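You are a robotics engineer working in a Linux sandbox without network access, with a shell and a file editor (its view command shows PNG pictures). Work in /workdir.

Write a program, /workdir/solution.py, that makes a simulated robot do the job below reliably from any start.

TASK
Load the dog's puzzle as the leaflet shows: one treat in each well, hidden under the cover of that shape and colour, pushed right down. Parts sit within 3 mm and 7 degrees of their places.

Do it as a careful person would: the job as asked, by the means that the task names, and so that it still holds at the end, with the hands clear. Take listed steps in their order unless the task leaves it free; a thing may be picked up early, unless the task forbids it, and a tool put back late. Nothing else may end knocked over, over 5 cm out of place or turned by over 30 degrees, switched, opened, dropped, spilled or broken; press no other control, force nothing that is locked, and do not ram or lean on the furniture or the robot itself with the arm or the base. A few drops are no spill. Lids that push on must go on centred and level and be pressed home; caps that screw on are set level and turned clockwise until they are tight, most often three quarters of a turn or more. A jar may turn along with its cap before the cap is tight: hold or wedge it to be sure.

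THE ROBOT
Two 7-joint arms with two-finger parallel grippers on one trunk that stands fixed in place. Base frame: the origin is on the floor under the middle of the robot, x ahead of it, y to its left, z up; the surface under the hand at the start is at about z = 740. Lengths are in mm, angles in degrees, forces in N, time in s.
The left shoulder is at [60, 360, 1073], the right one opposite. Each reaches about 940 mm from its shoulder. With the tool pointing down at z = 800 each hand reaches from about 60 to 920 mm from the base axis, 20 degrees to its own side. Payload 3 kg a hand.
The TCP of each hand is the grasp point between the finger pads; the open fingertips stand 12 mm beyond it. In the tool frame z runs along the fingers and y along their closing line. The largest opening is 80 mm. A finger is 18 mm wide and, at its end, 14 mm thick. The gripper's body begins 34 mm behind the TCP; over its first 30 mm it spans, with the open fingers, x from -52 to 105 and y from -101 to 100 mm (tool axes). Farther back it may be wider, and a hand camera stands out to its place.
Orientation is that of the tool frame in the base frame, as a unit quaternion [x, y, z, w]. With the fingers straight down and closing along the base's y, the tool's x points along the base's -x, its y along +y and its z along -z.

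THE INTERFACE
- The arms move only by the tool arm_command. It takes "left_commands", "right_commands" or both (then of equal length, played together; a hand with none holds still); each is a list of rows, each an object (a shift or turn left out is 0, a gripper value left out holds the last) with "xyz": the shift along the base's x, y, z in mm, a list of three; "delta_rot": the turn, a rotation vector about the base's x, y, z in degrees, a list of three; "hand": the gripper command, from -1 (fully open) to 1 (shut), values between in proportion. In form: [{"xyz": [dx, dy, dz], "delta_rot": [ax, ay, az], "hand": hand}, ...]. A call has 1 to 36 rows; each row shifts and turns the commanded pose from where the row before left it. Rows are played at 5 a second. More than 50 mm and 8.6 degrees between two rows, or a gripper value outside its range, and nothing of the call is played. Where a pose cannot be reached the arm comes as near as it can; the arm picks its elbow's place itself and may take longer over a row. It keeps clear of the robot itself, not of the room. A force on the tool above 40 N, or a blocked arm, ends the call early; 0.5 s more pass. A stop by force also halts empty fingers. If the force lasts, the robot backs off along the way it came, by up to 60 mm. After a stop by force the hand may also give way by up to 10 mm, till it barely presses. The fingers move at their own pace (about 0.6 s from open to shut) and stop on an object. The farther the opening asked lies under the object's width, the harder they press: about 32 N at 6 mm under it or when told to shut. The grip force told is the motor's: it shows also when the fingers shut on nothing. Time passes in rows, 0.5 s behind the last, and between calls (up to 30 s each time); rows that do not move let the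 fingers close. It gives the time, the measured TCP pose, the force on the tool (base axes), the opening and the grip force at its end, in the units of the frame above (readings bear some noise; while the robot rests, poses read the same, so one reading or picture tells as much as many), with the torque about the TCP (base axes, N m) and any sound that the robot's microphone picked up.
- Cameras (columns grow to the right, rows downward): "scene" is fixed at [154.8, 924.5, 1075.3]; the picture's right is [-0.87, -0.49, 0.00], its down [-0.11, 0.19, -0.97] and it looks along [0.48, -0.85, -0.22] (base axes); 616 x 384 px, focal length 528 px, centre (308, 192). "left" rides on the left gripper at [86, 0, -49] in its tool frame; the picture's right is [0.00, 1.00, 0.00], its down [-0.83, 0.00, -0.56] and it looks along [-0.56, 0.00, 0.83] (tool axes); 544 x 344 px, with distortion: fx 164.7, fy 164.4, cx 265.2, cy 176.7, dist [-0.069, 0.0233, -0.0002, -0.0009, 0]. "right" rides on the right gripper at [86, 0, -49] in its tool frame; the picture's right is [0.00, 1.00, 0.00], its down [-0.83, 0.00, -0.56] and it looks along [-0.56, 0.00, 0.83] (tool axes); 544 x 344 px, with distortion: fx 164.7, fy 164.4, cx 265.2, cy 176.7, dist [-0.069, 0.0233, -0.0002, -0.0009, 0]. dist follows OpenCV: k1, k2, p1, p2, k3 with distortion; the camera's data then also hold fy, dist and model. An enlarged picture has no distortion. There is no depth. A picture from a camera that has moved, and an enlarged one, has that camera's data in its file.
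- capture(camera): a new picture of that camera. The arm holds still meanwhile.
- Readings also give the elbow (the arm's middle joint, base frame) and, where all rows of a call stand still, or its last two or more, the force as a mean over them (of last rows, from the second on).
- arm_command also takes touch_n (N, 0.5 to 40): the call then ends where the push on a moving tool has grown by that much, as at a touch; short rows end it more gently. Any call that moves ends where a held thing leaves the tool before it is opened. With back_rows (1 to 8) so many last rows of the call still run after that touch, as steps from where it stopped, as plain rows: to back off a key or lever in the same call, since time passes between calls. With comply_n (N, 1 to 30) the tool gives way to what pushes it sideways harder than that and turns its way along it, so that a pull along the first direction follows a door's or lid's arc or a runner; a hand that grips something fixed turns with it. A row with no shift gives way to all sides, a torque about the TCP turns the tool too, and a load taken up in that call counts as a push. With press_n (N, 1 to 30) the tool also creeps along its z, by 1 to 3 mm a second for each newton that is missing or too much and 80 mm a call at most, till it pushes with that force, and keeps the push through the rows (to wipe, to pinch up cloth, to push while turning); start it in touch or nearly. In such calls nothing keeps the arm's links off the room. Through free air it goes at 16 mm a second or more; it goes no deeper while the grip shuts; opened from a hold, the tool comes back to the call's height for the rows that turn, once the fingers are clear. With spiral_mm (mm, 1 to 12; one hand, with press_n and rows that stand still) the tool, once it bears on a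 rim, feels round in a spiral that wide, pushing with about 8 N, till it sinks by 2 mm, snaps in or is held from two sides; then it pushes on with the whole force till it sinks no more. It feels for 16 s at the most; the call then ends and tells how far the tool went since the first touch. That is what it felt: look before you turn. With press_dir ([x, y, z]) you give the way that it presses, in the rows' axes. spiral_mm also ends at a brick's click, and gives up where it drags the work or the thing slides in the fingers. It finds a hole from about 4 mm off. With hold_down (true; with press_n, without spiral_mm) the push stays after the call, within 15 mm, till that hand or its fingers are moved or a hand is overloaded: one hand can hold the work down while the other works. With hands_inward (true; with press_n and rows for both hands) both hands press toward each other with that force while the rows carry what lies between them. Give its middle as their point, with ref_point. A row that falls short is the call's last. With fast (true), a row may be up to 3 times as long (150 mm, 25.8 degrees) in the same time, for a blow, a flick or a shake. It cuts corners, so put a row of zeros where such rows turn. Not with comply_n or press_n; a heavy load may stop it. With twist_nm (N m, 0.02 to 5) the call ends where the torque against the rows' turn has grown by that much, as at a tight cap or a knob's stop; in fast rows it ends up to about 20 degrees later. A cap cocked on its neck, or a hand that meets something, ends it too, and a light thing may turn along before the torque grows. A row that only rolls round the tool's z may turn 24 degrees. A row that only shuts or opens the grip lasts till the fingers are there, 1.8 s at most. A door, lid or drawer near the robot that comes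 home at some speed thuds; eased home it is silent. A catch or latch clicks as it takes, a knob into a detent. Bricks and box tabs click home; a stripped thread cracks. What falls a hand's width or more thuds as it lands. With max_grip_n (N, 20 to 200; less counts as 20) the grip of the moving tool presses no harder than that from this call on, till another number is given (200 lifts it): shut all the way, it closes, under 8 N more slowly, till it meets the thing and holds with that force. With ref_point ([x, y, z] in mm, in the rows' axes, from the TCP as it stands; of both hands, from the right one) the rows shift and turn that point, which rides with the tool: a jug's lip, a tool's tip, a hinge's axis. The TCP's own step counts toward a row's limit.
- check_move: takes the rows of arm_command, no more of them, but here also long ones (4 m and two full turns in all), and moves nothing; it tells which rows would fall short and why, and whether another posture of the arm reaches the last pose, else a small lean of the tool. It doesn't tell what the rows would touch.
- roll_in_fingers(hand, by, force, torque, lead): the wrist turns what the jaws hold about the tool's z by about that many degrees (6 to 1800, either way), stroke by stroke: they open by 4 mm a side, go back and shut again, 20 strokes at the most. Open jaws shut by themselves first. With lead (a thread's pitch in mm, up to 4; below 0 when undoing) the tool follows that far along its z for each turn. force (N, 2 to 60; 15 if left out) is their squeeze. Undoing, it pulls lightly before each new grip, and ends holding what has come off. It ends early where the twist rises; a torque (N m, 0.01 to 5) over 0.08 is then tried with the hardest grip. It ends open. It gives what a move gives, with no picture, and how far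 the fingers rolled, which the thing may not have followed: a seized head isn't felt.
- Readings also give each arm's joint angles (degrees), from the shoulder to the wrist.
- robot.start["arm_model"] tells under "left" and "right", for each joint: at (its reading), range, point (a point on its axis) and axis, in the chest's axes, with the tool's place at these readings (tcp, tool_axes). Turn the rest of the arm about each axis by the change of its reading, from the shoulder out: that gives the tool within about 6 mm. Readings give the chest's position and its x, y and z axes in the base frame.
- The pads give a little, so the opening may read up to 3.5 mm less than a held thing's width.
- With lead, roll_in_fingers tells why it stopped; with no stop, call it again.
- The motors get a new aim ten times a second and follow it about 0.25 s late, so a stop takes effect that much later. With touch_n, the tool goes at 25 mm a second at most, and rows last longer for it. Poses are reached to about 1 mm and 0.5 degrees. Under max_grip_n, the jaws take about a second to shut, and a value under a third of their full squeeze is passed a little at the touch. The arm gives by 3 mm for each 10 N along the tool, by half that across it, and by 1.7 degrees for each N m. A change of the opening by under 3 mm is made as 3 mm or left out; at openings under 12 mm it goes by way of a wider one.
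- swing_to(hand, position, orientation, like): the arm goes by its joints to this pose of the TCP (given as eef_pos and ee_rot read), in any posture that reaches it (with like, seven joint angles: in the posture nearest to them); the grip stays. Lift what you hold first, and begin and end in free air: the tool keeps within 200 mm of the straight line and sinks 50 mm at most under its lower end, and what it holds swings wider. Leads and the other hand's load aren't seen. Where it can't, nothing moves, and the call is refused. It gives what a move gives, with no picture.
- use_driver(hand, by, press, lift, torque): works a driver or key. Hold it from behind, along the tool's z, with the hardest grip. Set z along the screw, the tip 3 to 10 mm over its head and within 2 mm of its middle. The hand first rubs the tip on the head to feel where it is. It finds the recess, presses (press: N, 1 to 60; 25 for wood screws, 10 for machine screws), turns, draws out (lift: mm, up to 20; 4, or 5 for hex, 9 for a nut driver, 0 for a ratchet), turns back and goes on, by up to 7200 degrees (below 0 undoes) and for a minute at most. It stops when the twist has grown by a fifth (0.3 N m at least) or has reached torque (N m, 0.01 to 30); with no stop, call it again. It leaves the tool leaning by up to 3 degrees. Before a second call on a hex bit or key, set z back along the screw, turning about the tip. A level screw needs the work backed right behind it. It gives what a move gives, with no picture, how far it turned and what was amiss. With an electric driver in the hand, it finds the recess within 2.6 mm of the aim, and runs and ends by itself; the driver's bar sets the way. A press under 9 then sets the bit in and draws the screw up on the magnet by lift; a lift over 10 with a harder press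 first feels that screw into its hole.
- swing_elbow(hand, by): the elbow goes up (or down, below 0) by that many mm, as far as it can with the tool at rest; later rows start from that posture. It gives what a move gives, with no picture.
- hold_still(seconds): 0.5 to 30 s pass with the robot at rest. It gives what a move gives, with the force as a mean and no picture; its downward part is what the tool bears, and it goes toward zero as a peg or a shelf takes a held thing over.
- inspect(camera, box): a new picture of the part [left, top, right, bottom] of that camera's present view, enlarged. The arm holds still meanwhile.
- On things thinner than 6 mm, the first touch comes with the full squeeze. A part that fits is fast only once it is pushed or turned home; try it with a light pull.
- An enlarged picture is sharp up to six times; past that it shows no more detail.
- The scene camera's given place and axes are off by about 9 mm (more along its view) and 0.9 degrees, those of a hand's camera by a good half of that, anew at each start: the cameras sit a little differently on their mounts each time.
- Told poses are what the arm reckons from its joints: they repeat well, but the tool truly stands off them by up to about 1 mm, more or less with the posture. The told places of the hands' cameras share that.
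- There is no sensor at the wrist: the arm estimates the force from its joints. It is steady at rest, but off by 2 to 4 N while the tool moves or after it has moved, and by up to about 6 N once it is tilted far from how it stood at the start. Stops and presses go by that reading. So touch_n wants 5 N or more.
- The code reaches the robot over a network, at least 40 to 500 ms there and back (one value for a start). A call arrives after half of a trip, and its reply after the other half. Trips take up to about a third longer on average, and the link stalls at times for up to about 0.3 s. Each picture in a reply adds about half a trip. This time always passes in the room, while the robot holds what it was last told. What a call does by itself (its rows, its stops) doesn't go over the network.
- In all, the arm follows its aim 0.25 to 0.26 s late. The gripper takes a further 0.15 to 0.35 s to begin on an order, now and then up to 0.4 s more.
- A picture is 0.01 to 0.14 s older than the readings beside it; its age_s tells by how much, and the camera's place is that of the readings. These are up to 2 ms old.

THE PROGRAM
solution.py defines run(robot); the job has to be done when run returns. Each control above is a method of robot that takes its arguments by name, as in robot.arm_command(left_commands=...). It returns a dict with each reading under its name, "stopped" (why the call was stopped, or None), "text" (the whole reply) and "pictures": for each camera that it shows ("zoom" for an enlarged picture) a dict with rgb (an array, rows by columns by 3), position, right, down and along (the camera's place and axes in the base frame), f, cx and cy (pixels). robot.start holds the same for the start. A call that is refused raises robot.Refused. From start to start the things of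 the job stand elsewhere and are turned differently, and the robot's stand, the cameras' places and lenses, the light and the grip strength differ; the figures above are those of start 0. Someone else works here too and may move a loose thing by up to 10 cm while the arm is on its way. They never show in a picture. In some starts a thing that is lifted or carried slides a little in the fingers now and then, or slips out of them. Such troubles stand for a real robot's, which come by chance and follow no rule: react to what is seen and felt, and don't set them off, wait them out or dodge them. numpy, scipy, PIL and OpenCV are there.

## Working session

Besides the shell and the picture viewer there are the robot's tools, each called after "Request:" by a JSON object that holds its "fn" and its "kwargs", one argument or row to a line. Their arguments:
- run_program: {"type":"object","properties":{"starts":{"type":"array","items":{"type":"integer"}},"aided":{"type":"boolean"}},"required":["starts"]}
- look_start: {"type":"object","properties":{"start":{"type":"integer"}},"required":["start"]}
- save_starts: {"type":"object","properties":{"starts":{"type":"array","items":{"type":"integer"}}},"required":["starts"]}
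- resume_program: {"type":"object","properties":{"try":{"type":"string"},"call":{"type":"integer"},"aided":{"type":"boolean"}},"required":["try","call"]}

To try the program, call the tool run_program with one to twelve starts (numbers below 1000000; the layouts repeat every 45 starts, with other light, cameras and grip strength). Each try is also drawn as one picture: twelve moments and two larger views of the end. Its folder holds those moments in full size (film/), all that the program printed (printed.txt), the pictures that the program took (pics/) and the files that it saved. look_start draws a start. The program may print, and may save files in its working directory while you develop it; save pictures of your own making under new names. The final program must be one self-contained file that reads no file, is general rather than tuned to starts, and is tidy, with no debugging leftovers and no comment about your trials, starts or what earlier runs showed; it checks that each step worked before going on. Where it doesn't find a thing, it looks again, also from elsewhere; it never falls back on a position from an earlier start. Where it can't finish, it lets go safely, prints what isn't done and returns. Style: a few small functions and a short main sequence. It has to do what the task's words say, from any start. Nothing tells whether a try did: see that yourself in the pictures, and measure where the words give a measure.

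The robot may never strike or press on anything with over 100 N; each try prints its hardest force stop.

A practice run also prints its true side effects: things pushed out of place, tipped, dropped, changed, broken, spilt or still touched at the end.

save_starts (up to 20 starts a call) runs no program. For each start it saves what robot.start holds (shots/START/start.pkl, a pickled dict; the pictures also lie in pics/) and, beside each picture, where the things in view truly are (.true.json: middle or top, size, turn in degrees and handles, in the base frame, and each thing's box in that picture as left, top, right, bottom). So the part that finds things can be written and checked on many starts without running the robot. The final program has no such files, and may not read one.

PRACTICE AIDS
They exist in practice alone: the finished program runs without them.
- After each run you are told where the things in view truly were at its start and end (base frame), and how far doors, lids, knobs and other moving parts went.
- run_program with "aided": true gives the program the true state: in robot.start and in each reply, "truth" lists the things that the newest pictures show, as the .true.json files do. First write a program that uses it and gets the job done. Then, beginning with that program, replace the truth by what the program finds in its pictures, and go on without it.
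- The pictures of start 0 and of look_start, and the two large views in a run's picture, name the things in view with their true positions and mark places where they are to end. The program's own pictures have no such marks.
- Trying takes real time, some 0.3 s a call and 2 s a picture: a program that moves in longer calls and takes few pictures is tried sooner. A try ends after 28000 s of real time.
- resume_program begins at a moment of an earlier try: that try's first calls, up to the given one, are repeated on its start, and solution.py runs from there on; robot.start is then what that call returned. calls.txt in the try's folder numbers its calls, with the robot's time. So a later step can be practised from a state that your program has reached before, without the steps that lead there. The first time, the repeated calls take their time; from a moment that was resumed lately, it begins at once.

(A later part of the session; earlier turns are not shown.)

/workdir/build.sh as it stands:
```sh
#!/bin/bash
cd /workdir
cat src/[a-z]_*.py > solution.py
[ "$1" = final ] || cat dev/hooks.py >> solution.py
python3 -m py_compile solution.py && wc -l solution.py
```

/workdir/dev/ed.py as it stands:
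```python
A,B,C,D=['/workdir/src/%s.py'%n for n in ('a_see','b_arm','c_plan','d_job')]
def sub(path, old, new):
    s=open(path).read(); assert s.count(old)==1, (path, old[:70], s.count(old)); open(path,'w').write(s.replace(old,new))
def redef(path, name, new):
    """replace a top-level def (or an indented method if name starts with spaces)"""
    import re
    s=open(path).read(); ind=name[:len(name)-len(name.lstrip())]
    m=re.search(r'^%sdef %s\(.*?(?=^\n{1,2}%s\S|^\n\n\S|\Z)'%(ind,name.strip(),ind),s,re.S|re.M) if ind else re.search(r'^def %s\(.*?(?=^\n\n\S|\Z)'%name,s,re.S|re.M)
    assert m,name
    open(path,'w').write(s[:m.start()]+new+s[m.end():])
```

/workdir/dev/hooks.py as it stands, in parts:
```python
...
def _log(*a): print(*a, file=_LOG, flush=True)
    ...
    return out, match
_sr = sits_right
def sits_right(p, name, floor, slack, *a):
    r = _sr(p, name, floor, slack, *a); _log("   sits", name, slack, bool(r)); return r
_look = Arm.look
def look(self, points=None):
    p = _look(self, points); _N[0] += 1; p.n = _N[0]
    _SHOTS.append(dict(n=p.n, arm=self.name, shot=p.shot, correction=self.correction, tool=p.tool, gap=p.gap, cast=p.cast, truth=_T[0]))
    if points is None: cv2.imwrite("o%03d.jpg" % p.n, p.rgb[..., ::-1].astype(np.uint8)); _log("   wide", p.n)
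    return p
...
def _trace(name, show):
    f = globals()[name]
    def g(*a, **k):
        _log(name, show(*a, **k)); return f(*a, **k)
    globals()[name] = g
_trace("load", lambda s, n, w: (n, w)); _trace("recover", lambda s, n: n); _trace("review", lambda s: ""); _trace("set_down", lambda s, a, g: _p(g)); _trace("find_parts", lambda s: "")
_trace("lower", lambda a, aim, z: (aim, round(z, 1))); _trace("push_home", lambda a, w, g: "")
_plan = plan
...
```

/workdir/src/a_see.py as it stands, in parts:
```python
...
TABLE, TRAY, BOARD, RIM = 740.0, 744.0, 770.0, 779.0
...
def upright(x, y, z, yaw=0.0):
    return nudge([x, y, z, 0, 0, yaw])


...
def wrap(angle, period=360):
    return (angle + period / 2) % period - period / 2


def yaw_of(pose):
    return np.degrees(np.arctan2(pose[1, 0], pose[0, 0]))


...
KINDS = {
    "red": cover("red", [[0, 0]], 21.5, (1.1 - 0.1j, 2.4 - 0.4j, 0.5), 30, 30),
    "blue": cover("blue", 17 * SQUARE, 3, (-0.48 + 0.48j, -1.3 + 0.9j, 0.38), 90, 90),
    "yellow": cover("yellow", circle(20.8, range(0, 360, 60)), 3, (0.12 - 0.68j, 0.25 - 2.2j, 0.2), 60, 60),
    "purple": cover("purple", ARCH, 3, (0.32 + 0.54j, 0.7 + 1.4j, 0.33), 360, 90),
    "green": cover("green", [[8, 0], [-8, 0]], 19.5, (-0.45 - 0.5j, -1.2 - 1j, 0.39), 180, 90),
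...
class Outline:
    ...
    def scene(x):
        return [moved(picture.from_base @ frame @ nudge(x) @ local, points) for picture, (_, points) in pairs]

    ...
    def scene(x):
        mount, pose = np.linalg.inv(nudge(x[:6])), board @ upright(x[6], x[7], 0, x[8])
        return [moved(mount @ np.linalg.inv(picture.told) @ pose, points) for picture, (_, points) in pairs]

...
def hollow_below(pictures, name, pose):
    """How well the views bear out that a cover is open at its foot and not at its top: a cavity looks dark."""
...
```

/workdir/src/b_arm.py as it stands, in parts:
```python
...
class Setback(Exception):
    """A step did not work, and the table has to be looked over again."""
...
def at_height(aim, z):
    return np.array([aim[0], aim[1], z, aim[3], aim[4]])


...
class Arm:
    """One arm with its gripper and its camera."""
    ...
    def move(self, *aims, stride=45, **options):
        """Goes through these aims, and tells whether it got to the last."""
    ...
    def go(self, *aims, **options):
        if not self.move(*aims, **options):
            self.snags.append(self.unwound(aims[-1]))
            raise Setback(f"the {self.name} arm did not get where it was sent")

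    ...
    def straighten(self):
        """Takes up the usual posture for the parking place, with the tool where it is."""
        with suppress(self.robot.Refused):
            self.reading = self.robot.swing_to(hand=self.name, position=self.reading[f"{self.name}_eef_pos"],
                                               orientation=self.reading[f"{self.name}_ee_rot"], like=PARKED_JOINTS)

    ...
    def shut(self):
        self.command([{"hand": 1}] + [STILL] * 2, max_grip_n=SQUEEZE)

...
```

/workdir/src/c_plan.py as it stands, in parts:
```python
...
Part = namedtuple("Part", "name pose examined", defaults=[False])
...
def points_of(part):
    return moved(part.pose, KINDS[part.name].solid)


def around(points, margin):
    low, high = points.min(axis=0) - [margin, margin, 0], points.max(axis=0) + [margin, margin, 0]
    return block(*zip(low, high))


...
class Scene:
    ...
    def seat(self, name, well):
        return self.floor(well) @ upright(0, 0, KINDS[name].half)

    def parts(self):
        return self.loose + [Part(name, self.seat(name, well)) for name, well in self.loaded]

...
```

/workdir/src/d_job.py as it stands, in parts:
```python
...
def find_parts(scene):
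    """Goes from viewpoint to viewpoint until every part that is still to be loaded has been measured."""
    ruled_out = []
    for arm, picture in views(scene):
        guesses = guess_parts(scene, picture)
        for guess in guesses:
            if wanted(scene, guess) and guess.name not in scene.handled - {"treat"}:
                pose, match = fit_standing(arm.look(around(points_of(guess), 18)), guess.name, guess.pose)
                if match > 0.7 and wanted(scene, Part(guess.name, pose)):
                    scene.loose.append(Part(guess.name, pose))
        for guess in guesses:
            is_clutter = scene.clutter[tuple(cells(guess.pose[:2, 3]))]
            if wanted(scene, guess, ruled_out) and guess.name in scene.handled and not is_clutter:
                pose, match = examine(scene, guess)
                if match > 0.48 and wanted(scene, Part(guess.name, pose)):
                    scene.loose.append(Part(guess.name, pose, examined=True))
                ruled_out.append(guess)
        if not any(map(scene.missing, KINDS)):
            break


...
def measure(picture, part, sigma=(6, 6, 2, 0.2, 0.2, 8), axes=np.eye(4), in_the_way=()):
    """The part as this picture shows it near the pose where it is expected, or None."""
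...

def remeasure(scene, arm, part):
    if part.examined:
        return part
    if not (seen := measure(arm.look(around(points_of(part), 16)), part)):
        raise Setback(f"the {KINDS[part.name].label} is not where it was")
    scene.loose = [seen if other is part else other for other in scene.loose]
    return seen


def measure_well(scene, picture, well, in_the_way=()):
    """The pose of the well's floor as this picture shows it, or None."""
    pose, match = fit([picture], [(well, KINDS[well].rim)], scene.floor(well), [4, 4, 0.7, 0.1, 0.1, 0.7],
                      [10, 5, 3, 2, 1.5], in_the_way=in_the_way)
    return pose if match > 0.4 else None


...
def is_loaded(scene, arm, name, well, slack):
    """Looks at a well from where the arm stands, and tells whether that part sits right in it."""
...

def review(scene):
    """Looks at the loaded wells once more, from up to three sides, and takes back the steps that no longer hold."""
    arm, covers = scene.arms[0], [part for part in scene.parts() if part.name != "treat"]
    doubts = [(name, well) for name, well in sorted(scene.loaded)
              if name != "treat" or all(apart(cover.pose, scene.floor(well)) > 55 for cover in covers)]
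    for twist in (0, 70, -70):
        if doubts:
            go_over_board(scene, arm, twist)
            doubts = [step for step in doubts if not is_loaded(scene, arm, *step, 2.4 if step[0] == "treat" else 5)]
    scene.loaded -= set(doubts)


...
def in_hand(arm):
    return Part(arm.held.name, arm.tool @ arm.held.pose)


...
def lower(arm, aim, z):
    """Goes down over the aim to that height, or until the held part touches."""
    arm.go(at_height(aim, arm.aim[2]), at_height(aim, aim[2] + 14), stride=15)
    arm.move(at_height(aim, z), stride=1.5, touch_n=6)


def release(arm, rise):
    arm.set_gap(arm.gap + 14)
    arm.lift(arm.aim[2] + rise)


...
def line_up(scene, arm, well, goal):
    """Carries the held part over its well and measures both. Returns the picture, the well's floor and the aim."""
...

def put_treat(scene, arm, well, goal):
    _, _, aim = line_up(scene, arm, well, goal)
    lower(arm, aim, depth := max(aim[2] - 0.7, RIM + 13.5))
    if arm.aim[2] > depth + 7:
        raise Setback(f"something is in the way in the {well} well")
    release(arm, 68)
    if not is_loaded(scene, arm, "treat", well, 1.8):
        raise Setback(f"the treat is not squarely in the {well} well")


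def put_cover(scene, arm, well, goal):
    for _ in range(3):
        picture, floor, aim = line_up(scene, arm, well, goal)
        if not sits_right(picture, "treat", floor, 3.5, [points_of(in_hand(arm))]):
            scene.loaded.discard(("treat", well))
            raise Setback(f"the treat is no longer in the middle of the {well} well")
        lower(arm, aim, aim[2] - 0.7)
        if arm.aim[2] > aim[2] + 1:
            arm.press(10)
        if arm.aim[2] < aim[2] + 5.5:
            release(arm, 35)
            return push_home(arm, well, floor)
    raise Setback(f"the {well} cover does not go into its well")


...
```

```bash
cd /workdir; grep -H "fallen" runs/01[0-7]_*/log.txt | awk '{for(i=1;i<=NF;i++) if($i=="match" && $(i+1)<0.6) print}' | sed 's/runs.//; s/.log.txt://' | cut -c1-170
```

```text
015_start14   fallen blue [520. 222. 789.   0.   0.] -> [520. 222. 789. 180.  90.] match 0.00 pics [64, 65, 66, 67]
015_start14   fallen blue [535. 207. 789.   0.   0.] -> [535. 207. 789. 180.  90.] match 0.00 pics [69, 70, 71, 72]
015_start14   fallen blue [523. 219. 789.   0.   0.] -> [523. 219. 789. -90.  90.] match 0.00 pics [94, 95, 96, 97]
015_start14   fallen blue [535. 207. 789.   0.   0.] -> [535. 207. 789. -90.  90.] match 0.00 pics [99, 100, 101, 102]
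015_start14   fallen blue [523. 219. 789.   0.   0.] -> [523. 219. 789. -90.  90.] match 0.00 pics [109, 110, 111, 112]
015_start14   fallen blue [535. 207. 789.   0.   0.] -> [535. 207. 789. 180.  90.] match 0.00 pics [114, 115, 116, 117]
015_start14   fallen blue [520. 222. 789.   0.   0.] -> [520. 222. 789. 180.  90.] match 0.00 pics [124, 125, 126, 127]
015_start14   fallen blue [538. 207. 789.   0.   0.] -> [538. 207. 789.   0.  90.] match 0.00 pics [129, 130, 131, 132]
015_start14   fallen blue [538. 159. 789.   0.   0.] -> [524.6 168.1 795.3 -74.1 111.5] match 0.53 pics [164, 165, 166, 167]
015_start14   fallen blue [535. 159. 789.   0.   0.] -> [525.  168.3 796.  -73.4 112.7] match 0.50 pics [174, 175, 176, 177]
015_start9   fallen blue [565. 318. 789.   0.   0.] -> [565. 318. 789. 180.  90.] match 0.00 pics [70, 71, 72, 73]
015_start9   fallen treat [ 847. -477.  753.    0.    0.] -> [ 847.5 -479.1  766.8    0.7    1.8] match 0.16 pics [87, 88, 89, 90]
015_start9   fallen treat [451. 213. 779.   0.   0.] -> [449.8 220.9 769.6  72.5  51.1] match 0.29 pics [93, 94, 95, 96]
015_start9   fallen treat [ 811. -417.  753.    0.    0.] -> [ 806.1 -422.9  759.  -138.    44.8] match 0.26 pics [99, 100, 101, 102]
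015_start9   fallen treat [ 742. -411.  753.    0.    0.] -> [ 742.8 -405.1  746.   155.5   42.1] match 0.12 pics [108, 109, 110, 111]
015_start9   fallen treat [ 841. -459.  753.    0.    0.] -> [ 837.1 -459.4  747.1  108.6   44.6] match 0.12 pics [117, 118, 119, 120]
015_start9   fallen treat [700. 363. 753.   0.   0.] -> [700. 363. 753.   0.   0.] match 0.00 pics [126, 127, 128, 129]
015_start9   fallen treat [ 751. -573.  753.    0.    0.] -> [ 748.6 -567.5  757.9  103.7   41.8] match 0.21 pics [130, 131, 132, 133]
015_start9   fallen treat [ 691. -564.  753.    0.    0.] -> [ 688.2 -569.5  754.1   79.8   41. ] match 0.12 pics [134, 135, 136, 137]
015_start9   fallen treat [ 844. -471.  753.    0.    0.] -> [ 844.4 -466.4  737.6  102.5    4.2] match 0.15 pics [145, 146, 147, 148]
015_start9   fallen treat [448. 213. 779.   0.   0.] -> [449.8 221.4 769.6  70.9  48.8] match 0.31 pics [152, 153, 154, 155]
015_start9   fallen treat [ 742. -411.  753.    0.    0.] -> [ 752.9 -401.4  759.3   12.8   46.2] match 0.16 pics [162, 163, 164, 165]
015_start9   fallen treat [ 832. -459.  753.    0.    0.] -> [ 824.9 -458.   758.6  104.6   42.5] match 0.19 pics [166, 167, 168, 169]
015_start9   fallen treat [ 799. -411.  753.    0.    0.] -> [ 798.  -414.7  759.4  -40.5   43.7] match 0.20 pics [170, 171, 172, 173]
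015_start9   fallen treat [700. 363. 753.   0.   0.] -> [700. 363. 753.   0.   0.] match 0.00 pics [182, 183, 184, 185]
015_start9   fallen treat [ 823. -420.  753.    0.    0.] -> [ 822.3 -430.6  749.1 -149.8   48.1] match 0.21 pics [186, 187, 188, 189]
015_start9   fallen treat [ 847. -477.  753.    0.    0.] -> [ 846.9 -475.1  768.2    3.6    4.7] match 0.16 pics [197, 198, 199, 200]
015_start9   fallen treat [ 832. -456.  753.    0.    0.] -> [ 825.1 -456.1  755.9   20.7   20.9] match 0.16 pics [210, 211, 212, 213]
015_start9   fallen treat [ 814. -423.  753.    0.    0.] -> [ 806.6 -423.   759.3  -49.3   43.8] match 0.27 pics [214, 215, 216, 217]
015_start9   fallen treat [ 742. -411.  753.    0.    0.] -> [ 754.1 -404.6  756.7  153.    49.2] match 0.17 pics [218, 219, 220, 221]
015_start9   fallen treat [700. 363. 753.   0.   0.] -> [700. 363. 753.   0.   0.] match 0.00 pics [229, 230, 231, 232]
015_start9   fallen treat [ 847. -477.  753.    0.    0.] -> [ 846.7 -473.8  768.1    4.     3.4] match 0.14 pics [240, 241, 242, 243]
015_start9   fallen treat [448. 213. 779.   0.   0.] -> [450.5 220.2 770.5  10.3  32.9] match 0.29 pics [246, 247, 248, 249]
015_start9   fallen treat [ 814. -420.  753.    0.    0.] -> [ 806.2 -423.   759.3 -137.4   44.1] match 0.26 pics [258, 259, 260, 261]
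015_start9   fallen treat [ 742. -411.  753.    0.    0.] -> [ 741.9 -403.6  746.8   49.1   42.6] match 0.12 pics [262, 263, 264, 265]
015_start9   fallen treat [ 829. -453.  753.    0.    0.] -> [ 822.5 -449.8  758.1   21.8   35.9] match 0.23 pics [266, 267, 268, 269]
015_start9   fallen treat [700. 366. 753.   0.   0.] -> [700. 366. 753.   0.   0.] match 0.00 pics [277, 278, 279, 280]
015_start9   fallen treat [ 847. -477.  753.    0.    0.] -> [ 846.8 -478.1  768.4    1.3    4.7] match 0.15 pics [288, 289, 290, 291]
015_start9   fallen treat [451. 213. 779.   0.   0.] -> [449.6 221.  769.3  71.1  52.8] match 0.29 pics [295, 296, 297, 298]
015_start9   fallen treat [ 814. -420.  753.    0.    0.] -> [ 806.  -422.8  759.5  -49.1   43.7] match 0.27 pics [307, 308, 309, 310]
015_start9   fallen treat [ 832. -456.  753.    0.    0.] -> [ 824.1 -453.8  756.3  107.4   23.6] match 0.20 pics [311, 312, 313, 314]
015_start9   fallen treat [ 799. -408.  753.    0.    0.] -> [ 803.9 -408.1  748.2   52.6   33. ] match 0.19 pics [315, 316, 317, 318]
015_start9   fallen treat [ 847. -492.  753.    0.    0.] -> [ 846.1 -490.1  768.8  175.     9.3] match 0.15 pics [319, 320, 321, 322]
015_start9   fallen treat [ 742. -408.  753.    0.    0.] -> [ 732.7 -399.6  753.   114.8   35.8] match 0.19 pics [323, 324, 325, 326]
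015_start9   fallen treat [700. 363. 753.   0.   0.] -> [700. 363. 753.   0.   0.] match 0.00 pics [336, 337, 338, 339]
015_start9   fallen treat [ 679. -444.  753.    0.    0.] -> [ 676.2 -444.5  745.3 -126.8   26.9] match 0.18 pics [340, 341, 342, 343]
015_start9   fallen treat [ 847. -474.  753.    0.    0.] -> [ 846.8 -472.3  768.1    5.     2.3] match 0.16 pics [351, 352, 353, 354]
015_start9   fallen treat [451. 213. 779.   0.   0.] -> [449.6 220.5 769.6  72.3  50.7] match 0.29 pics [358, 359, 360, 361]
015_start9   fallen treat [ 742. -411.  753.    0.    0.] -> [ 732.7 -399.6  753.   -66.    35.8] match 0.21 pics [370, 371, 372, 373]
015_start9   fallen treat [ 814. -420.  753.    0.    0.] -> [ 806.2 -422.8  759.2 -137.3   44.3] match 0.27 pics [374, 375, 376, 377]
015_start9   fallen treat [ 847. -474.  753.    0.    0.] -> [ 846.9 -471.   768.1    4.6    1.5] match 0.15 pics [392, 393, 394, 395]
015_start9   fallen treat [451. 213. 779.   0.   0.] -> [450.3 220.9 770.3 105.7  34. ] match 0.28 pics [399, 400, 401, 402]
015_start9   fallen treat [ 742. -411.  753.    0.    0.] -> [ 749.3 -406.7  753.9   38.    50.2] match 0.14 pics [410, 411, 412, 413]
015_start9   fallen treat [ 811. -420.  753.    0.    0.] -> [ 805.9 -422.5  759.1   41.9   44.8] match 0.26 pics [414, 415, 416, 417]
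015_start9   fallen treat [ 841. -459.  753.    0.    0.] -> [ 836.1 -457.   745.6   77.4   28.1] match 0.14 pics [422, 423, 424, 425]
015_start9   fallen treat [700. 360. 753.   0.   0.] -> [700. 360. 753.   0.   0.] match 0.00 pics [431, 432, 433, 434]
015_start9   fallen treat [ 691. -564.  753.    0.    0.] -> [ 690.1 -562.2  751.   -33.4   43.7] match 0.13 pics [435, 436, 437, 438]
015_start9   fallen treat [ 778. -390.  753.    0.    0.] -> [ 772.  -393.5  744.3  158.8    7.1] match 0.14 pics [439, 440, 441, 442]
015_start9   fallen treat [ 847. -477.  753.    0.    0.] -> [ 847.1 -473.5  768.1   94.3    2. ] match 0.16 pics [450, 451, 452, 453]
015_start9   fallen treat [451. 213. 779.   0.   0.] -> [449.4 219.6 768.4  13.6  32.7] match 0.30 pics [457, 458, 459, 460]
015_start9   fallen treat [ 805. -414.  753.    0.    0.] -> [ 808.7 -412.3  748.7 -131.    36.7] match 0.22 pics [468, 469, 470, 471]
015_start9   fallen treat [ 742. -411.  753.    0.    0.] -> [ 732.8 -399.6  753.6  -71.8   36. ] match 0.19 pics [472, 473, 474, 475]
015_start9   fallen treat [ 820. -420.  753.    0.    0.] -> [ 812.3 -426.5  756.8   35.6   45.8] match 0.19 pics [481, 482, 483, 484]
015_start9   fallen treat [ 832. -450.  753.    0.    0.] -> [ 822.  -449.2  758.9  112.4   42.9] match 0.20 pics [485, 486, 487, 488]
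015_start9   fallen treat [700. 363. 753.   0.   0.] -> [700. 363. 753.   0.   0.] match 0.00 pics [494, 495, 496, 497]
015_start9   fallen treat [ 679. -444.  753.    0.    0.] -> [ 675.7 -443.9  745.3  -33.5   27.4] match 0.17 pics [498, 499, 500, 501]
015_start9   fallen treat [ 844. -474.  753.    0.    0.] -> [ 846.7 -474.3  768.4   95.4    5.5] match 0.15 pics [509, 510, 511, 512]
015_start9   fallen treat [448. 213. 779.   0.   0.] -> [ 450.2  220.8  770.3 -172.3   33.4] match 0.28 pics [515, 516, 517, 518]
015_start9   fallen treat [ 814. -420.  753.    0.    0.] -> [ 805.9 -422.6  759.3  -49.3   43.8] match 0.26 pics [526, 527, 528, 529]
015_start9   fallen treat [ 742. -411.  753.    0.    0.] -> [ 732.6 -399.8  753.1  -68.3   35.6] match 0.20 pics [530, 531, 532, 533]
015_start9   fallen treat [700. 363. 753.   0.   0.] -> [700. 363. 753.   0.   0.] match 0.00 pics [542, 543, 544, 545]
015_start9   fallen treat [ 751. -570.  753.    0.    0.] -> [ 753.8 -566.7  758.5  101.1   41.3] match 0.22 pics [546, 547, 548, 549]
017_start14   fallen purple [664.  96. 759.   0.   0.] -> [653.3 102.6 760.6  25.4  92.1] match 0.50 pics [97, 98, 99, 100]
017_start14   fallen purple [412.   3. 759.   0.   0.] -> [ 410.8   12.   759.6 -178.   178.3] match 0.57 pics [177, 178, 179, 180]
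017_start30   fallen blue [559. 261. 789.   0.   0.] -> [559. 261. 789. -90.  90.] match 0.00 pics [59, 60, 61, 62]
017_start34   fallen red [667. 225. 789.   0.   0.] -> [667. 225. 789. -90.  90.] match 0.00 pics [51, 52, 53, 54]
017_start34   fallen red [673. 204. 789.   0.   0.] -> [673. 204. 789. 180.  90.] match 0.00 pics [56, 57, 58, 59]
017_start34   fallen red [688. 201. 789.   0.   0.] -> [688. 201. 789. 180.  90.] match 0.00 pics [66, 67, 68, 69]
017_start34   fallen red [667. 222. 789.   0.   0.] -> [667. 222. 789. -90.  90.] match 0.00 pics [76, 77, 78, 79]
017_start34   fallen red [673. 207. 789.   0.   0.] -> [673. 207. 789. 180.  90.] match 0.00 pics [81, 82, 83, 84]
```

```bash
cd /workdir; python3 - <<'E'
import sys; sys.path.insert(0,'dev')
from ed import *
sub(D,'if match > 0.48 and wanted','if match > 0.4 and wanted')
redef(D,'remeasure','''def remeasure(scene, arm, part):
    if part.examined:
        return part
    picture = arm.look(around(points_of(part), 16))
    if not (seen := measure(picture, part)):
        raise Setback(f"the {KINDS[part.name].label} is not where it was")
    if part.name != "treat" and hollow_below([picture], part.name, seen.pose) < -0.15:
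        scene.handled.add(part.name)
        raise Setback(f"the {KINDS[part.name].label} is the wrong way up")
    scene.loose = [seen if other is part else other for other in scene.loose]
    return seen
''')
s=open(D).read(); i=s.index('def sits_right('); j=s.index('def review(')
open(D,'w').write(s[:i]+'''def misfit(picture, name, floor, in_the_way):
    """The x, y and yaw by which the picture shows a part to be off its seat on that floor, or None."""
    expected = Part(name, floor @ upright(0, 0, KINDS[name].half))
    seen = measure(picture, expected, (6, 6, 0.2, 0.2, 0.2, 8 if name == "treat" else 1), in_the_way=in_the_way)
    return seen and (*(seen.pose - floor)[:2, 3], wrap(yaw_of(seen.pose) - yaw_of(floor), 90))


def within(error, slack):
    return error is not None and np.hypot(*error[:2]) < slack and abs(error[2]) < 2 + 1.5 * slack


def look_into(scene, arm, name, well):
    """Looks at a well from where the arm stands, and returns the misfit of that part in it."""
    part, rim = points_of(Part(name, scene.seat(name, well))), scene.rim(well)
    picture = arm.look(around(np.vstack([rim, part]), 10))
    covers = [points_of(other) for other in scene.parts() if other.name != "treat"]
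    floor = measure_well(scene, picture, well, [part, *covers])
    return None if floor is None else misfit(picture, name, floor, [rim] * (name == well))


'''+s[j:])
sub(D,'''            doubts = [step for step in doubts if not is_loaded(scene, arm, *step, 2.4 if step[0] == "treat" else 5)]
''','''            doubts = [(name, well) for name, well in doubts
                      if not within(look_into(scene, arm, name, well), 2.2 if name == "treat" else 5)]
''')
redef(D,'put_treat','''def slide(arm, aim, shift):
    """Takes the treat again where the hand let go of it, and slides it over the well's floor."""
    arm.go(at_height(aim, aim[2] + 14), stride=25)
    arm.go(aim, stride=4, touch_n=9)
    arm.shut()
    arm.move(arm.aim + [*shift, 0, 0, 0], stride=1, touch_n=9)


def put_treat(scene, arm, well, goal):
    _, _, aim = line_up(scene, arm, well, goal)
    lower(arm, aim, depth := max(aim[2] - 0.7, RIM + 13.5))
    if arm.aim[2] > depth + 7:
        raise Setback(f"something is in the way in the {well} well")
    for slack in (1, 1.2, 1.5, 1.8):
        aim = at_height(arm.aim, depth)
        release(arm, 68)
        if within(error := look_into(scene, arm, "treat", well), slack):
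            return
        if slack == 1.8 or not within(error, 5):
            raise Setback(f"the treat is not squarely in the {well} well")
        slide(arm, aim, -np.array(error[:2]))
''')
sub(D,'if not sits_right(picture, "treat", floor, 3.5, [points_of(in_hand(arm))]):','if not within(misfit(picture, "treat", floor, [points_of(in_hand(arm))]), 2.8):')
H='/workdir/dev/hooks.py'
s=open(H).read(); i=s.index('_sr = sits_right'); j=s.index('_look = Arm.look')
open(H,'w').write(s[:i]+'''_wi = within
def within(error, slack):
    r = _wi(error, slack); _log("   sits", None if error is None else np.array(error), slack, bool(r)); return r
'''+s[j:])
sub(H,'_trace("push_home", lambda a, w, g: "")','_trace("push_home", lambda a, w, g: ""); _trace("slide", lambda a, aim, d: d)\n_st = Arm.straighten\ndef straighten(self):\n    _st(self); _log("STRAIGHTEN", self.name, np.round(self.reading[self.name + "_joint angles"]))\nArm.straighten = straighten')
E
./build.sh
```

```text
1319 solution.py
```

Request:
{"fn": "run_program", "kwargs": {
  "starts": [5,14,9,1,30,34]
}}

```text
start 5: the program ran to its end; ended at 885 s after 452 calls; force stops 0; side effects: none; picture: runs/018_start5/film.png
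truly, at the start (base frame, mm): puzzle board middle [664.0, 169.0, 759.0], turned -8.0 degrees; dog treat middle [629.0, 452.0, 753.0], turned -102.0 degrees; red round cover middle [575.0, -224.0, 759.0], turned 163.0 degrees; dog treat middle [627.0, 400.0, 753.0], turned -98.0 degrees; blue square cover middle [752.0, -70.0, 759.0], turned 104.0 degrees; dog treat middle [694.0, 450.0, 753.0], turned -84.0 degrees; yellow hexagonal cover middle [681.0, -55.0, 759.0], turned -30.0 degrees; dog treat middle [692.0, 398.0, 753.0], turned -90.0 degrees; green oval cover middle [435.0, -100.0, 759.0], turned 82.0 degrees; dog treat middle [758.0, 422.0, 753.0], turned -101.0 degrees; purple arched cover middle [816.0, 11.0, 759.0], turned -168.0 degrees; feeder cover middle [670.0, -355.0, 754.0], turned -90.0 degrees; ant moat middle [815.0, -345.0, 753.0], turned -90.0 degrees; hanger rod middle [815.0, -440.0, 795.0], turned 90.0 degrees; nectar dish middle [690.0, -580.0, 774.0], turned -90.0 degrees; treat plate middle [693.0, 424.0, 746.0], turned -92.0 degrees
truly, at the end (base frame, mm): puzzle board middle [664.0, 168.0, 759.0], turned -8.0 degrees; dog treat middle [606.0, 134.0, 779.0], turned -98.0 degrees; red round cover middle [575.0, 221.0, 789.0], turned 157.0 degrees; blue square cover middle [670.0, 208.0, 789.0], turned 82.0 degrees; yellow hexagonal cover middle [764.0, 195.0, 789.0], turned -8.0 degrees; green oval cover middle [607.0, 134.0, 789.0], turned -9.0 degrees; purple arched cover middle [709.0, 120.0, 789.0], turned -8.0 degrees; nectar dish middle [690.0, -580.0, 774.0], turned -90.0 degrees; treat plate middle [693.0, 424.0, 746.0], turned -92.0 degrees; feeder cover middle [670.0, -355.0, 754.0], turned -90.0 degrees
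Looking again: the purple cover slipped out of the fingers.
Looking again: the purple cover is not where it was.
Looking again: the green cover slipped out of the fingers.

start 14: the program ran to its end; ended at 588 s after 341 calls; force stops 0; side effects: none; picture: runs/018_start14/film.png
truly, at the start (base frame, mm): puzzle board middle [564.0, 192.0, 759.0], turned 36.0 degrees; dog treat middle [556.0, 490.0, 753.0], turned -85.0 degrees; red round cover middle [688.0, -166.0, 759.0], turned 99.0 degrees; dog treat middle [569.0, 440.0, 753.0], turned -81.0 degrees; blue square cover middle [846.0, -82.0, 759.0], turned -47.0 degrees; dog treat middle [619.0, 507.0, 753.0], turned -68.0 degrees; yellow hexagonal cover middle [517.0, -44.0, 759.0], turned -91.0 degrees; dog treat middle [632.0, 457.0, 753.0], turned -73.0 degrees; green oval cover middle [389.0, -80.0, 759.0], turned -126.0 degrees; dog treat middle [688.0, 499.0, 753.0], turned -85.0 degrees; purple arched cover middle [652.0, -66.0, 759.0], turned -47.0 degrees; feeder cover middle [620.0, -305.0, 754.0], turned -90.0 degrees; hanger rod middle [765.0, -390.0, 795.0], turned 90.0 degrees; ant moat middle [765.0, -295.0, 753.0], turned -90.0 degrees; nectar dish middle [640.0, -530.0, 774.0], turned -90.0 degrees; puzzle leaflet middle [876.0, 208.0, 873.0], turned -88.0 degrees
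truly, at the end (base frame, mm): puzzle board middle [564.0, 192.0, 759.0], turned 36.0 degrees; dog treat middle [618.0, 281.0, 779.0], turned -54.0 degrees; red round cover middle [464.0, 170.0, 789.0], turned 105.0 degrees; blue square cover middle [541.0, 224.0, 789.0], turned -54.0 degrees; dog treat middle [545.0, 129.0, 779.0], turned -54.0 degrees; yellow hexagonal cover middle [618.0, 279.0, 789.0], turned -84.0 degrees; dog treat middle [539.0, 226.0, 779.0], turned -54.0 degrees; green oval cover middle [546.0, 129.0, 789.0], turned -144.0 degrees; dog treat middle [629.0, 190.0, 779.0], turned -55.0 degrees; purple arched cover middle [629.0, 189.0, 789.0], turned 36.0 degrees; treat plate middle [625.0, 482.0, 746.0], turned -75.0 degrees; nectar dish middle [640.0, -530.0, 774.0], turned -90.0 degrees; feeder flower middle [605.0, -695.0, 746.0], turned -21.0 degrees; feeder flower middle [535.0, -765.0, 746.0], turned -67.0 degrees; feeder cover middle [620.0, -305.0, 754.0], turned -90.0 degrees
Looking again: the blue cover slipped out of the fingers.

start 9: the program ran to its end; ended at 775 s after 382 calls; force stops 0; side effects: none; picture: runs/018_start9/film.png
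truly, at the start (base frame, mm): puzzle board middle [572.0, 262.0, 759.0], turned -5.0 degrees; dog treat middle [585.0, 518.0, 753.0], turned -76.0 degrees; red round cover middle [739.0, -61.0, 759.0], turned 168.0 degrees; dog treat middle [606.0, 471.0, 753.0], turned -73.0 degrees; blue square cover middle [862.0, 51.0, 759.0], turned 143.0 degrees; dog treat middle [645.0, 544.0, 753.0], turned -59.0 degrees; yellow hexagonal cover middle [642.0, 85.0, 759.0], turned -161.0 degrees; dog treat middle [666.0, 497.0, 753.0], turned -64.0 degrees; green oval cover middle [663.0, -37.0, 759.0], turned -148.0 degrees; dog treat middle [715.0, 547.0, 753.0], turned -76.0 degrees; purple arched cover middle [763.0, 100.0, 759.0], turned -112.0 degrees; feeder cover middle [720.0, -255.0, 754.0], turned -90.0 degrees; ant moat middle [865.0, -245.0, 753.0], turned -90.0 degrees; hanger rod middle [865.0, -340.0, 795.0], turned 90.0 degrees; nectar dish middle [740.0, -480.0, 774.0], turned -90.0 degrees; treat plate middle [655.0, 521.0, 746.0], turned -66.0 degrees
truly, at the end (base frame, mm): puzzle board middle [572.0, 262.0, 759.0], turned -5.0 degrees; dog treat middle [669.0, 293.0, 779.0], turned -95.0 degrees; red round cover middle [481.0, 311.0, 789.0], turned 165.0 degrees; blue square cover middle [576.0, 301.0, 789.0], turned 175.0 degrees; dog treat middle [620.0, 217.0, 779.0], turned -95.0 degrees; yellow hexagonal cover middle [671.0, 294.0, 789.0], turned 175.0 degrees; dog treat middle [576.0, 302.0, 779.0], turned -95.0 degrees; green oval cover middle [517.0, 225.0, 789.0], turned 175.0 degrees; dog treat middle [517.0, 225.0, 779.0], turned -95.0 degrees; purple arched cover middle [621.0, 216.0, 789.0], turned -5.0 degrees; treat plate middle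 [655.0, 521.0, 746.0], turned -66.0 degrees; feeder flower middle [635.0, -715.0, 746.0], turned -67.0 degrees
Looking again: the treat is not where it was.
Looking again: the blue cover slipped out of the fingers.
Looking again: the blue cover slipped out of the fingers.

start 1: the program ran to its end; ended at 760 s after 458 calls; force stops 0; side effects: none; picture: runs/018_start1/film.png
truly, at the start (base frame, mm): puzzle board middle [688.0, 156.0, 759.0], turned -1.0 degrees; dog treat middle [662.0, 396.0, 753.0], turned -97.0 degrees; red round cover middle [834.0, -193.0, 759.0], turned -139.0 degrees; dog treat middle [664.0, 344.0, 753.0], turned -94.0 degrees; blue square cover middle [854.0, -26.0, 759.0], turned 88.0 degrees; dog treat middle [727.0, 399.0, 753.0], turned -80.0 degrees; yellow hexagonal cover middle [613.0, -51.0, 759.0], turned 82.0 degrees; dog treat middle [729.0, 347.0, 753.0], turned -86.0 degrees; green oval cover middle [626.0, -187.0, 759.0], turned -121.0 degrees; dog treat middle [793.0, 375.0, 753.0], turned -97.0 degrees; purple arched cover middle [699.0, -34.0, 759.0], turned -154.0 degrees; feeder cover middle [720.0, -355.0, 754.0], turned -90.0 degrees; treat plate middle [728.0, 373.0, 746.0], turned -88.0 degrees; ant moat middle [865.0, -345.0, 753.0], turned -90.0 degrees; hanger rod middle [865.0, -440.0, 795.0], turned 90.0 degrees; puzzle leaflet middle [1026.0, 91.0, 873.0], turned -96.0 degrees
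truly, at the end (base frame, mm): puzzle board middle [688.0, 156.0, 759.0], turned -1.0 degrees; dog treat middle [635.0, 116.0, 779.0], turned -91.0 degrees; red round cover middle [593.0, 198.0, 789.0], turned -142.0 degrees; blue square cover middle [689.0, 195.0, 789.0], turned 89.0 degrees; dog treat middle [739.0, 115.0, 779.0], turned -91.0 degrees; yellow hexagonal cover middle [784.0, 194.0, 789.0], turned -1.0 degrees; green oval cover middle [636.0, 115.0, 789.0], turned 180.0 degrees; dog treat middle [783.0, 195.0, 779.0], turned -91.0 degrees; purple arched cover middle [739.0, 114.0, 789.0], turned -1.0 degrees
Looking again: the treat is not where it was.
Looking again: the yellow cover slipped out of the fingers.
Looking again: the yellow cover is not where it was.
Looking again: the yellow cover slipped out of the fingers.
Looking again: the yellow cover is not where it was.

start 30: the program ran to its end; ended at 850 s after 529 calls; force stops 0; side effects: none; picture: runs/018_start30/film.png
truly, at the start (base frame, mm): puzzle board middle [579.0, 229.0, 759.0], turned 8.0 degrees; dog treat middle [499.0, 473.0, 753.0], turned -73.0 degrees; red round cover middle [705.0, -54.0, 759.0], turned -137.0 degrees; dog treat middle [522.0, 427.0, 753.0], turned -70.0 degrees; blue square cover middle [909.0, 93.0, 759.0], turned -84.0 degrees; dog treat middle [557.0, 503.0, 753.0], turned -56.0 degrees; yellow hexagonal cover middle [566.0, 44.0, 759.0], turned -64.0 degrees; dog treat middle [580.0, 456.0, 753.0], turned -61.0 degrees; green oval cover middle [545.0, -80.0, 759.0], turned 129.0 degrees; dog treat middle [627.0, 509.0, 753.0], turned -73.0 degrees; purple arched cover middle [680.0, 43.0, 759.0], turned -57.0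 degrees; feeder cover middle [620.0, -205.0, 754.0], turned -90.0 degrees; ant moat middle [765.0, -195.0, 753.0], turned -90.0 degrees; hanger rod middle [765.0, -290.0, 795.0], turned 90.0 degrees; treat plate middle [568.0, 479.0, 746.0], turned -63.0 degrees; nectar dish middle [640.0, -430.0, 774.0], turned -90.0 degrees
truly, at the end (base frame, mm): puzzle board middle [579.0, 229.0, 759.0], turned 8.0 degrees; dog treat middle [636.0, 196.0, 779.0], turned -82.0 degrees; red round cover middle [479.0, 256.0, 789.0], turned -132.0 degrees; blue square cover middle [574.0, 268.0, 789.0], turned -82.0 degrees; dog treat middle [533.0, 181.0, 779.0], turned -82.0 degrees; yellow hexagonal cover middle [668.0, 281.0, 789.0], turned -53.0 degrees; green oval cover middle [534.0, 180.0, 789.0], turned -173.0 degrees; purple arched cover middle [636.0, 195.0, 789.0], turned 7.0 degrees; treat plate middle [568.0, 479.0, 746.0], turned -63.0 degrees; feeder flower middle [535.0, -665.0, 746.0], turned -67.0 degrees; feeder flower middle [605.0, -595.0, 746.0], turned -21.0 degrees; feeder flower middle [535.0, -735.0, 746.0], turned -44.0 degrees; nectar dish middle [640.0, -430.0, 774.0], turned -90.0 degrees
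Looking again: the blue cover is out of reach.
Looking again: the blue cover could not be gripped where it was and has been drawn aside.
Looking again: the blue cover could not be gripped where it was and has been drawn aside.
Looking again: the treat is no longer in the middle of the blue well.
Looking again: the blue cover slipped out of the fingers.
Looking again: the purple cover slipped out of the fingers.

start 34: the program ran to its end; ended at 708 s after 350 calls; force stops 1, the hardest at 40 N; side effects: none; picture: runs/018_start34/film.png
truly, at the start (base frame, mm): puzzle board middle [584.0, 185.0, 759.0], turned -139.0 degrees; dog treat middle [523.0, 473.0, 753.0], turned -100.0 degrees; red round cover middle [767.0, -144.0, 759.0], turned -10.0 degrees; dog treat middle [523.0, 421.0, 753.0], turned -96.0 degrees; blue square cover middle [875.0, -23.0, 759.0], turned 61.0 degrees; dog treat middle [588.0, 473.0, 753.0], turned -82.0 degrees; yellow hexagonal cover middle [449.0, -103.0, 759.0], turned -62.0 degrees; dog treat middle [588.0, 421.0, 753.0], turned -88.0 degrees; green oval cover middle [534.0, -110.0, 759.0], turned -46.0 degrees; dog treat middle [653.0, 448.0, 753.0], turned -99.0 degrees; purple arched cover middle [664.0, -81.0, 759.0], turned 60.0 degrees; treat plate middle [588.0, 447.0, 746.0], turned -90.0 degrees; feeder cover middle [620.0, -305.0, 754.0], turned -90.0 degrees; puzzle leaflet middle [930.0, 291.0, 873.0], turned -87.0 degrees; ant moat middle [765.0, -295.0, 753.0], turned -90.0 degrees; hanger rod middle [765.0, -390.0, 795.0], turned 90.0 degrees
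truly, at the end (base frame, mm): puzzle board middle [584.0, 185.0, 759.0], turned -139.0 degrees; dog treat middle [518.0, 182.0, 779.0], turned -139.0 degrees; red round cover middle [682.0, 217.0, 789.0], turned -16.0 degrees; dog treat middle [610.0, 156.0, 779.0], turned -49.0 degrees; blue square cover middle [610.0, 155.0, 789.0], turned 41.0 degrees; dog treat middle [595.0, 252.0, 779.0], turned -49.0 degrees; yellow hexagonal cover middle [540.0, 92.0, 789.0], turned -79.0 degrees; dog treat middle [681.0, 218.0, 779.0], turned -49.0 degrees; green oval cover middle [597.0, 251.0, 789.0], turned -138.0 degrees; dog treat middle [539.0, 92.0, 779.0], turned -138.0 degrees; purple arched cover middle [519.0, 181.0, 789.0], turned -139.0 degrees; treat plate middle [588.0, 447.0, 746.0], turned -90.0 degrees; nectar dish middle [640.0, -530.0, 774.0], turned -90.0 degrees; feeder flower middle [605.0, -695.0, 746.0], turned -21.0 degrees; feeder flower middle [535.0, -765.0, 746.0], turned -67.0 degrees; feeder cover middle [620.0, -305.0, 754.0], turned -90.0 degrees
Looking again: the red cover sits badly in the fingers.
```

```bash
cd /workdir; for s in 5 14 9 1 30 34; do echo == $s; grep -c slide runs/018_start$s/log.txt; awk '/^load/{l=$2 $3} /^slide/{sl=1} /sits \[/{ if (l ~ /treat/ && ($0 ~ / 1 (True|False)/ || sl)) {s=$0; sub(/.*sits /,"",s); printf "%s%s %s", (sl?"  -> ":"\n"), (sl?"":l), s}; sl=0}' runs/018_start$s/log.txt; echo; grep -n "STRAIGHTEN\|passed its limit" runs/018_start$s/log.txt | cut -c1-220; done
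```

```text
== 5
4

('treat','red') [0.2 1.1 0.4] 1 False  ->  [ 0.1 -0.5  0.1] 1.2 True
('treat','blue') [ 0.1  1.2 -0.7] 1 False  ->  [-0.2 -0.3  0.1] 1.2 True
('treat','yellow') [-1.1  0.3  0.3] 1 False  ->  [ 0.4 -0.3 -0.1] 1.2 True
('treat','purple') [ 0.3  2.3 -0.1] 1 False  ->  [-0.2 -0.5 -0.1] 1.2 True
('treat','green') [ 0.2 -0.1 -0.2] 1 True
== 14
1

('treat','red') [-0.   0.1 -0. ] 1 True
('treat','blue') [-0.7  0.3  0.3] 1 True
('treat','yellow') [0.5 0.2 1.1] 1 True
('treat','purple') [-0.5  0.4 -0.6] 1 True
('treat','green') [-1.1  0.  -0.3] 1 False  ->  [-0.4  0.2  0.2] 1.2 True
== 9
3

('treat','red') [-0.   0.3  0.1] 1 True
('treat','blue') [-0.3  1.1 -0.1] 1 False  ->  [ 0.4 -0.5  0.3] 1.2 True
('treat','yellow') [-0.8 -0.5 -0. ] 1 True
('treat','purple') [0.7 1.4 0.2] 1 False  ->  [-0.1 -0.5  0.2] 1.2 True
('treat','green') [0.  1.2 0.1] 1 False  ->  [ 0.5 -0.2 -0. ] 1.2 True
== 1
2

('treat','red') [-0.5 -0.2 -0. ] 1 True
('treat','blue') [-0.5  1.   0.9] 1 False  ->  [-0.6  0.2  0.3] 1.2 True
('treat','yellow') [-0.2 -0.2 -0.1] 1 True
('treat','purple') [-0.3  0.5 -0.2] 1 True
('treat','green') [-0.3  1.5  0.4] 1 False  ->  [0.4 0.2 0. ] 1.2 True
== 30
4

('treat','red') [-0.1  1.3 -0.3] 1 False  ->  [ 0.8 -0.1 -0.4] 1.2 True
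('treat','blue') [ 0.2  0.4 -0.1] 1 True
('treat','yellow') [ 0.2  1.8 -0.7] 1 False  ->  [ 0.5 -0.1  0.5] 1.2 True
('treat','purple') [-0.9  1.6 -0.3] 1 False  ->  [ 0.3  0.2 -0.6] 1.2 True
('treat','green') [-0.6  1.   0.2] 1 False  ->  [ 0.1 -0.2  0. ] 1.2 True
('treat','blue') [-0.2  0.7 -0.8] 1 True
== 34
3

('treat','red') [-1.   1.  -0.9] 1 False  ->  [-0.4 -0.3 -0.3] 1.2 True
('treat','blue') [-0.6  0.7 -0.1] 1 True
('treat','yellow') [-1.   1.3  0.1] 1 False  ->  [-0.  -0.4  0.2] 1.2 True
('treat','purple') [ 0.1 -0.3 -0.4] 1 True
('treat','green') [-0.1  1.3 -0.1] 1 False  ->  [-0.2  0.5 -0.2] 1.2 True
206:  L t342 n3 {'max_grip_n': 20} [589.7 -33.8 769.8 -89.6   0.1] gap 43.0 F [0.6, 1.6, 0.4] J [ 20  46  17  99 -20  38 -41] stopped in row 1 (left hand): the force on the tool passed its limit at 40 N (the readings are
294:STRAIGHTEN right [-29. -33.   3. 154.   2.  59. -28.]
```

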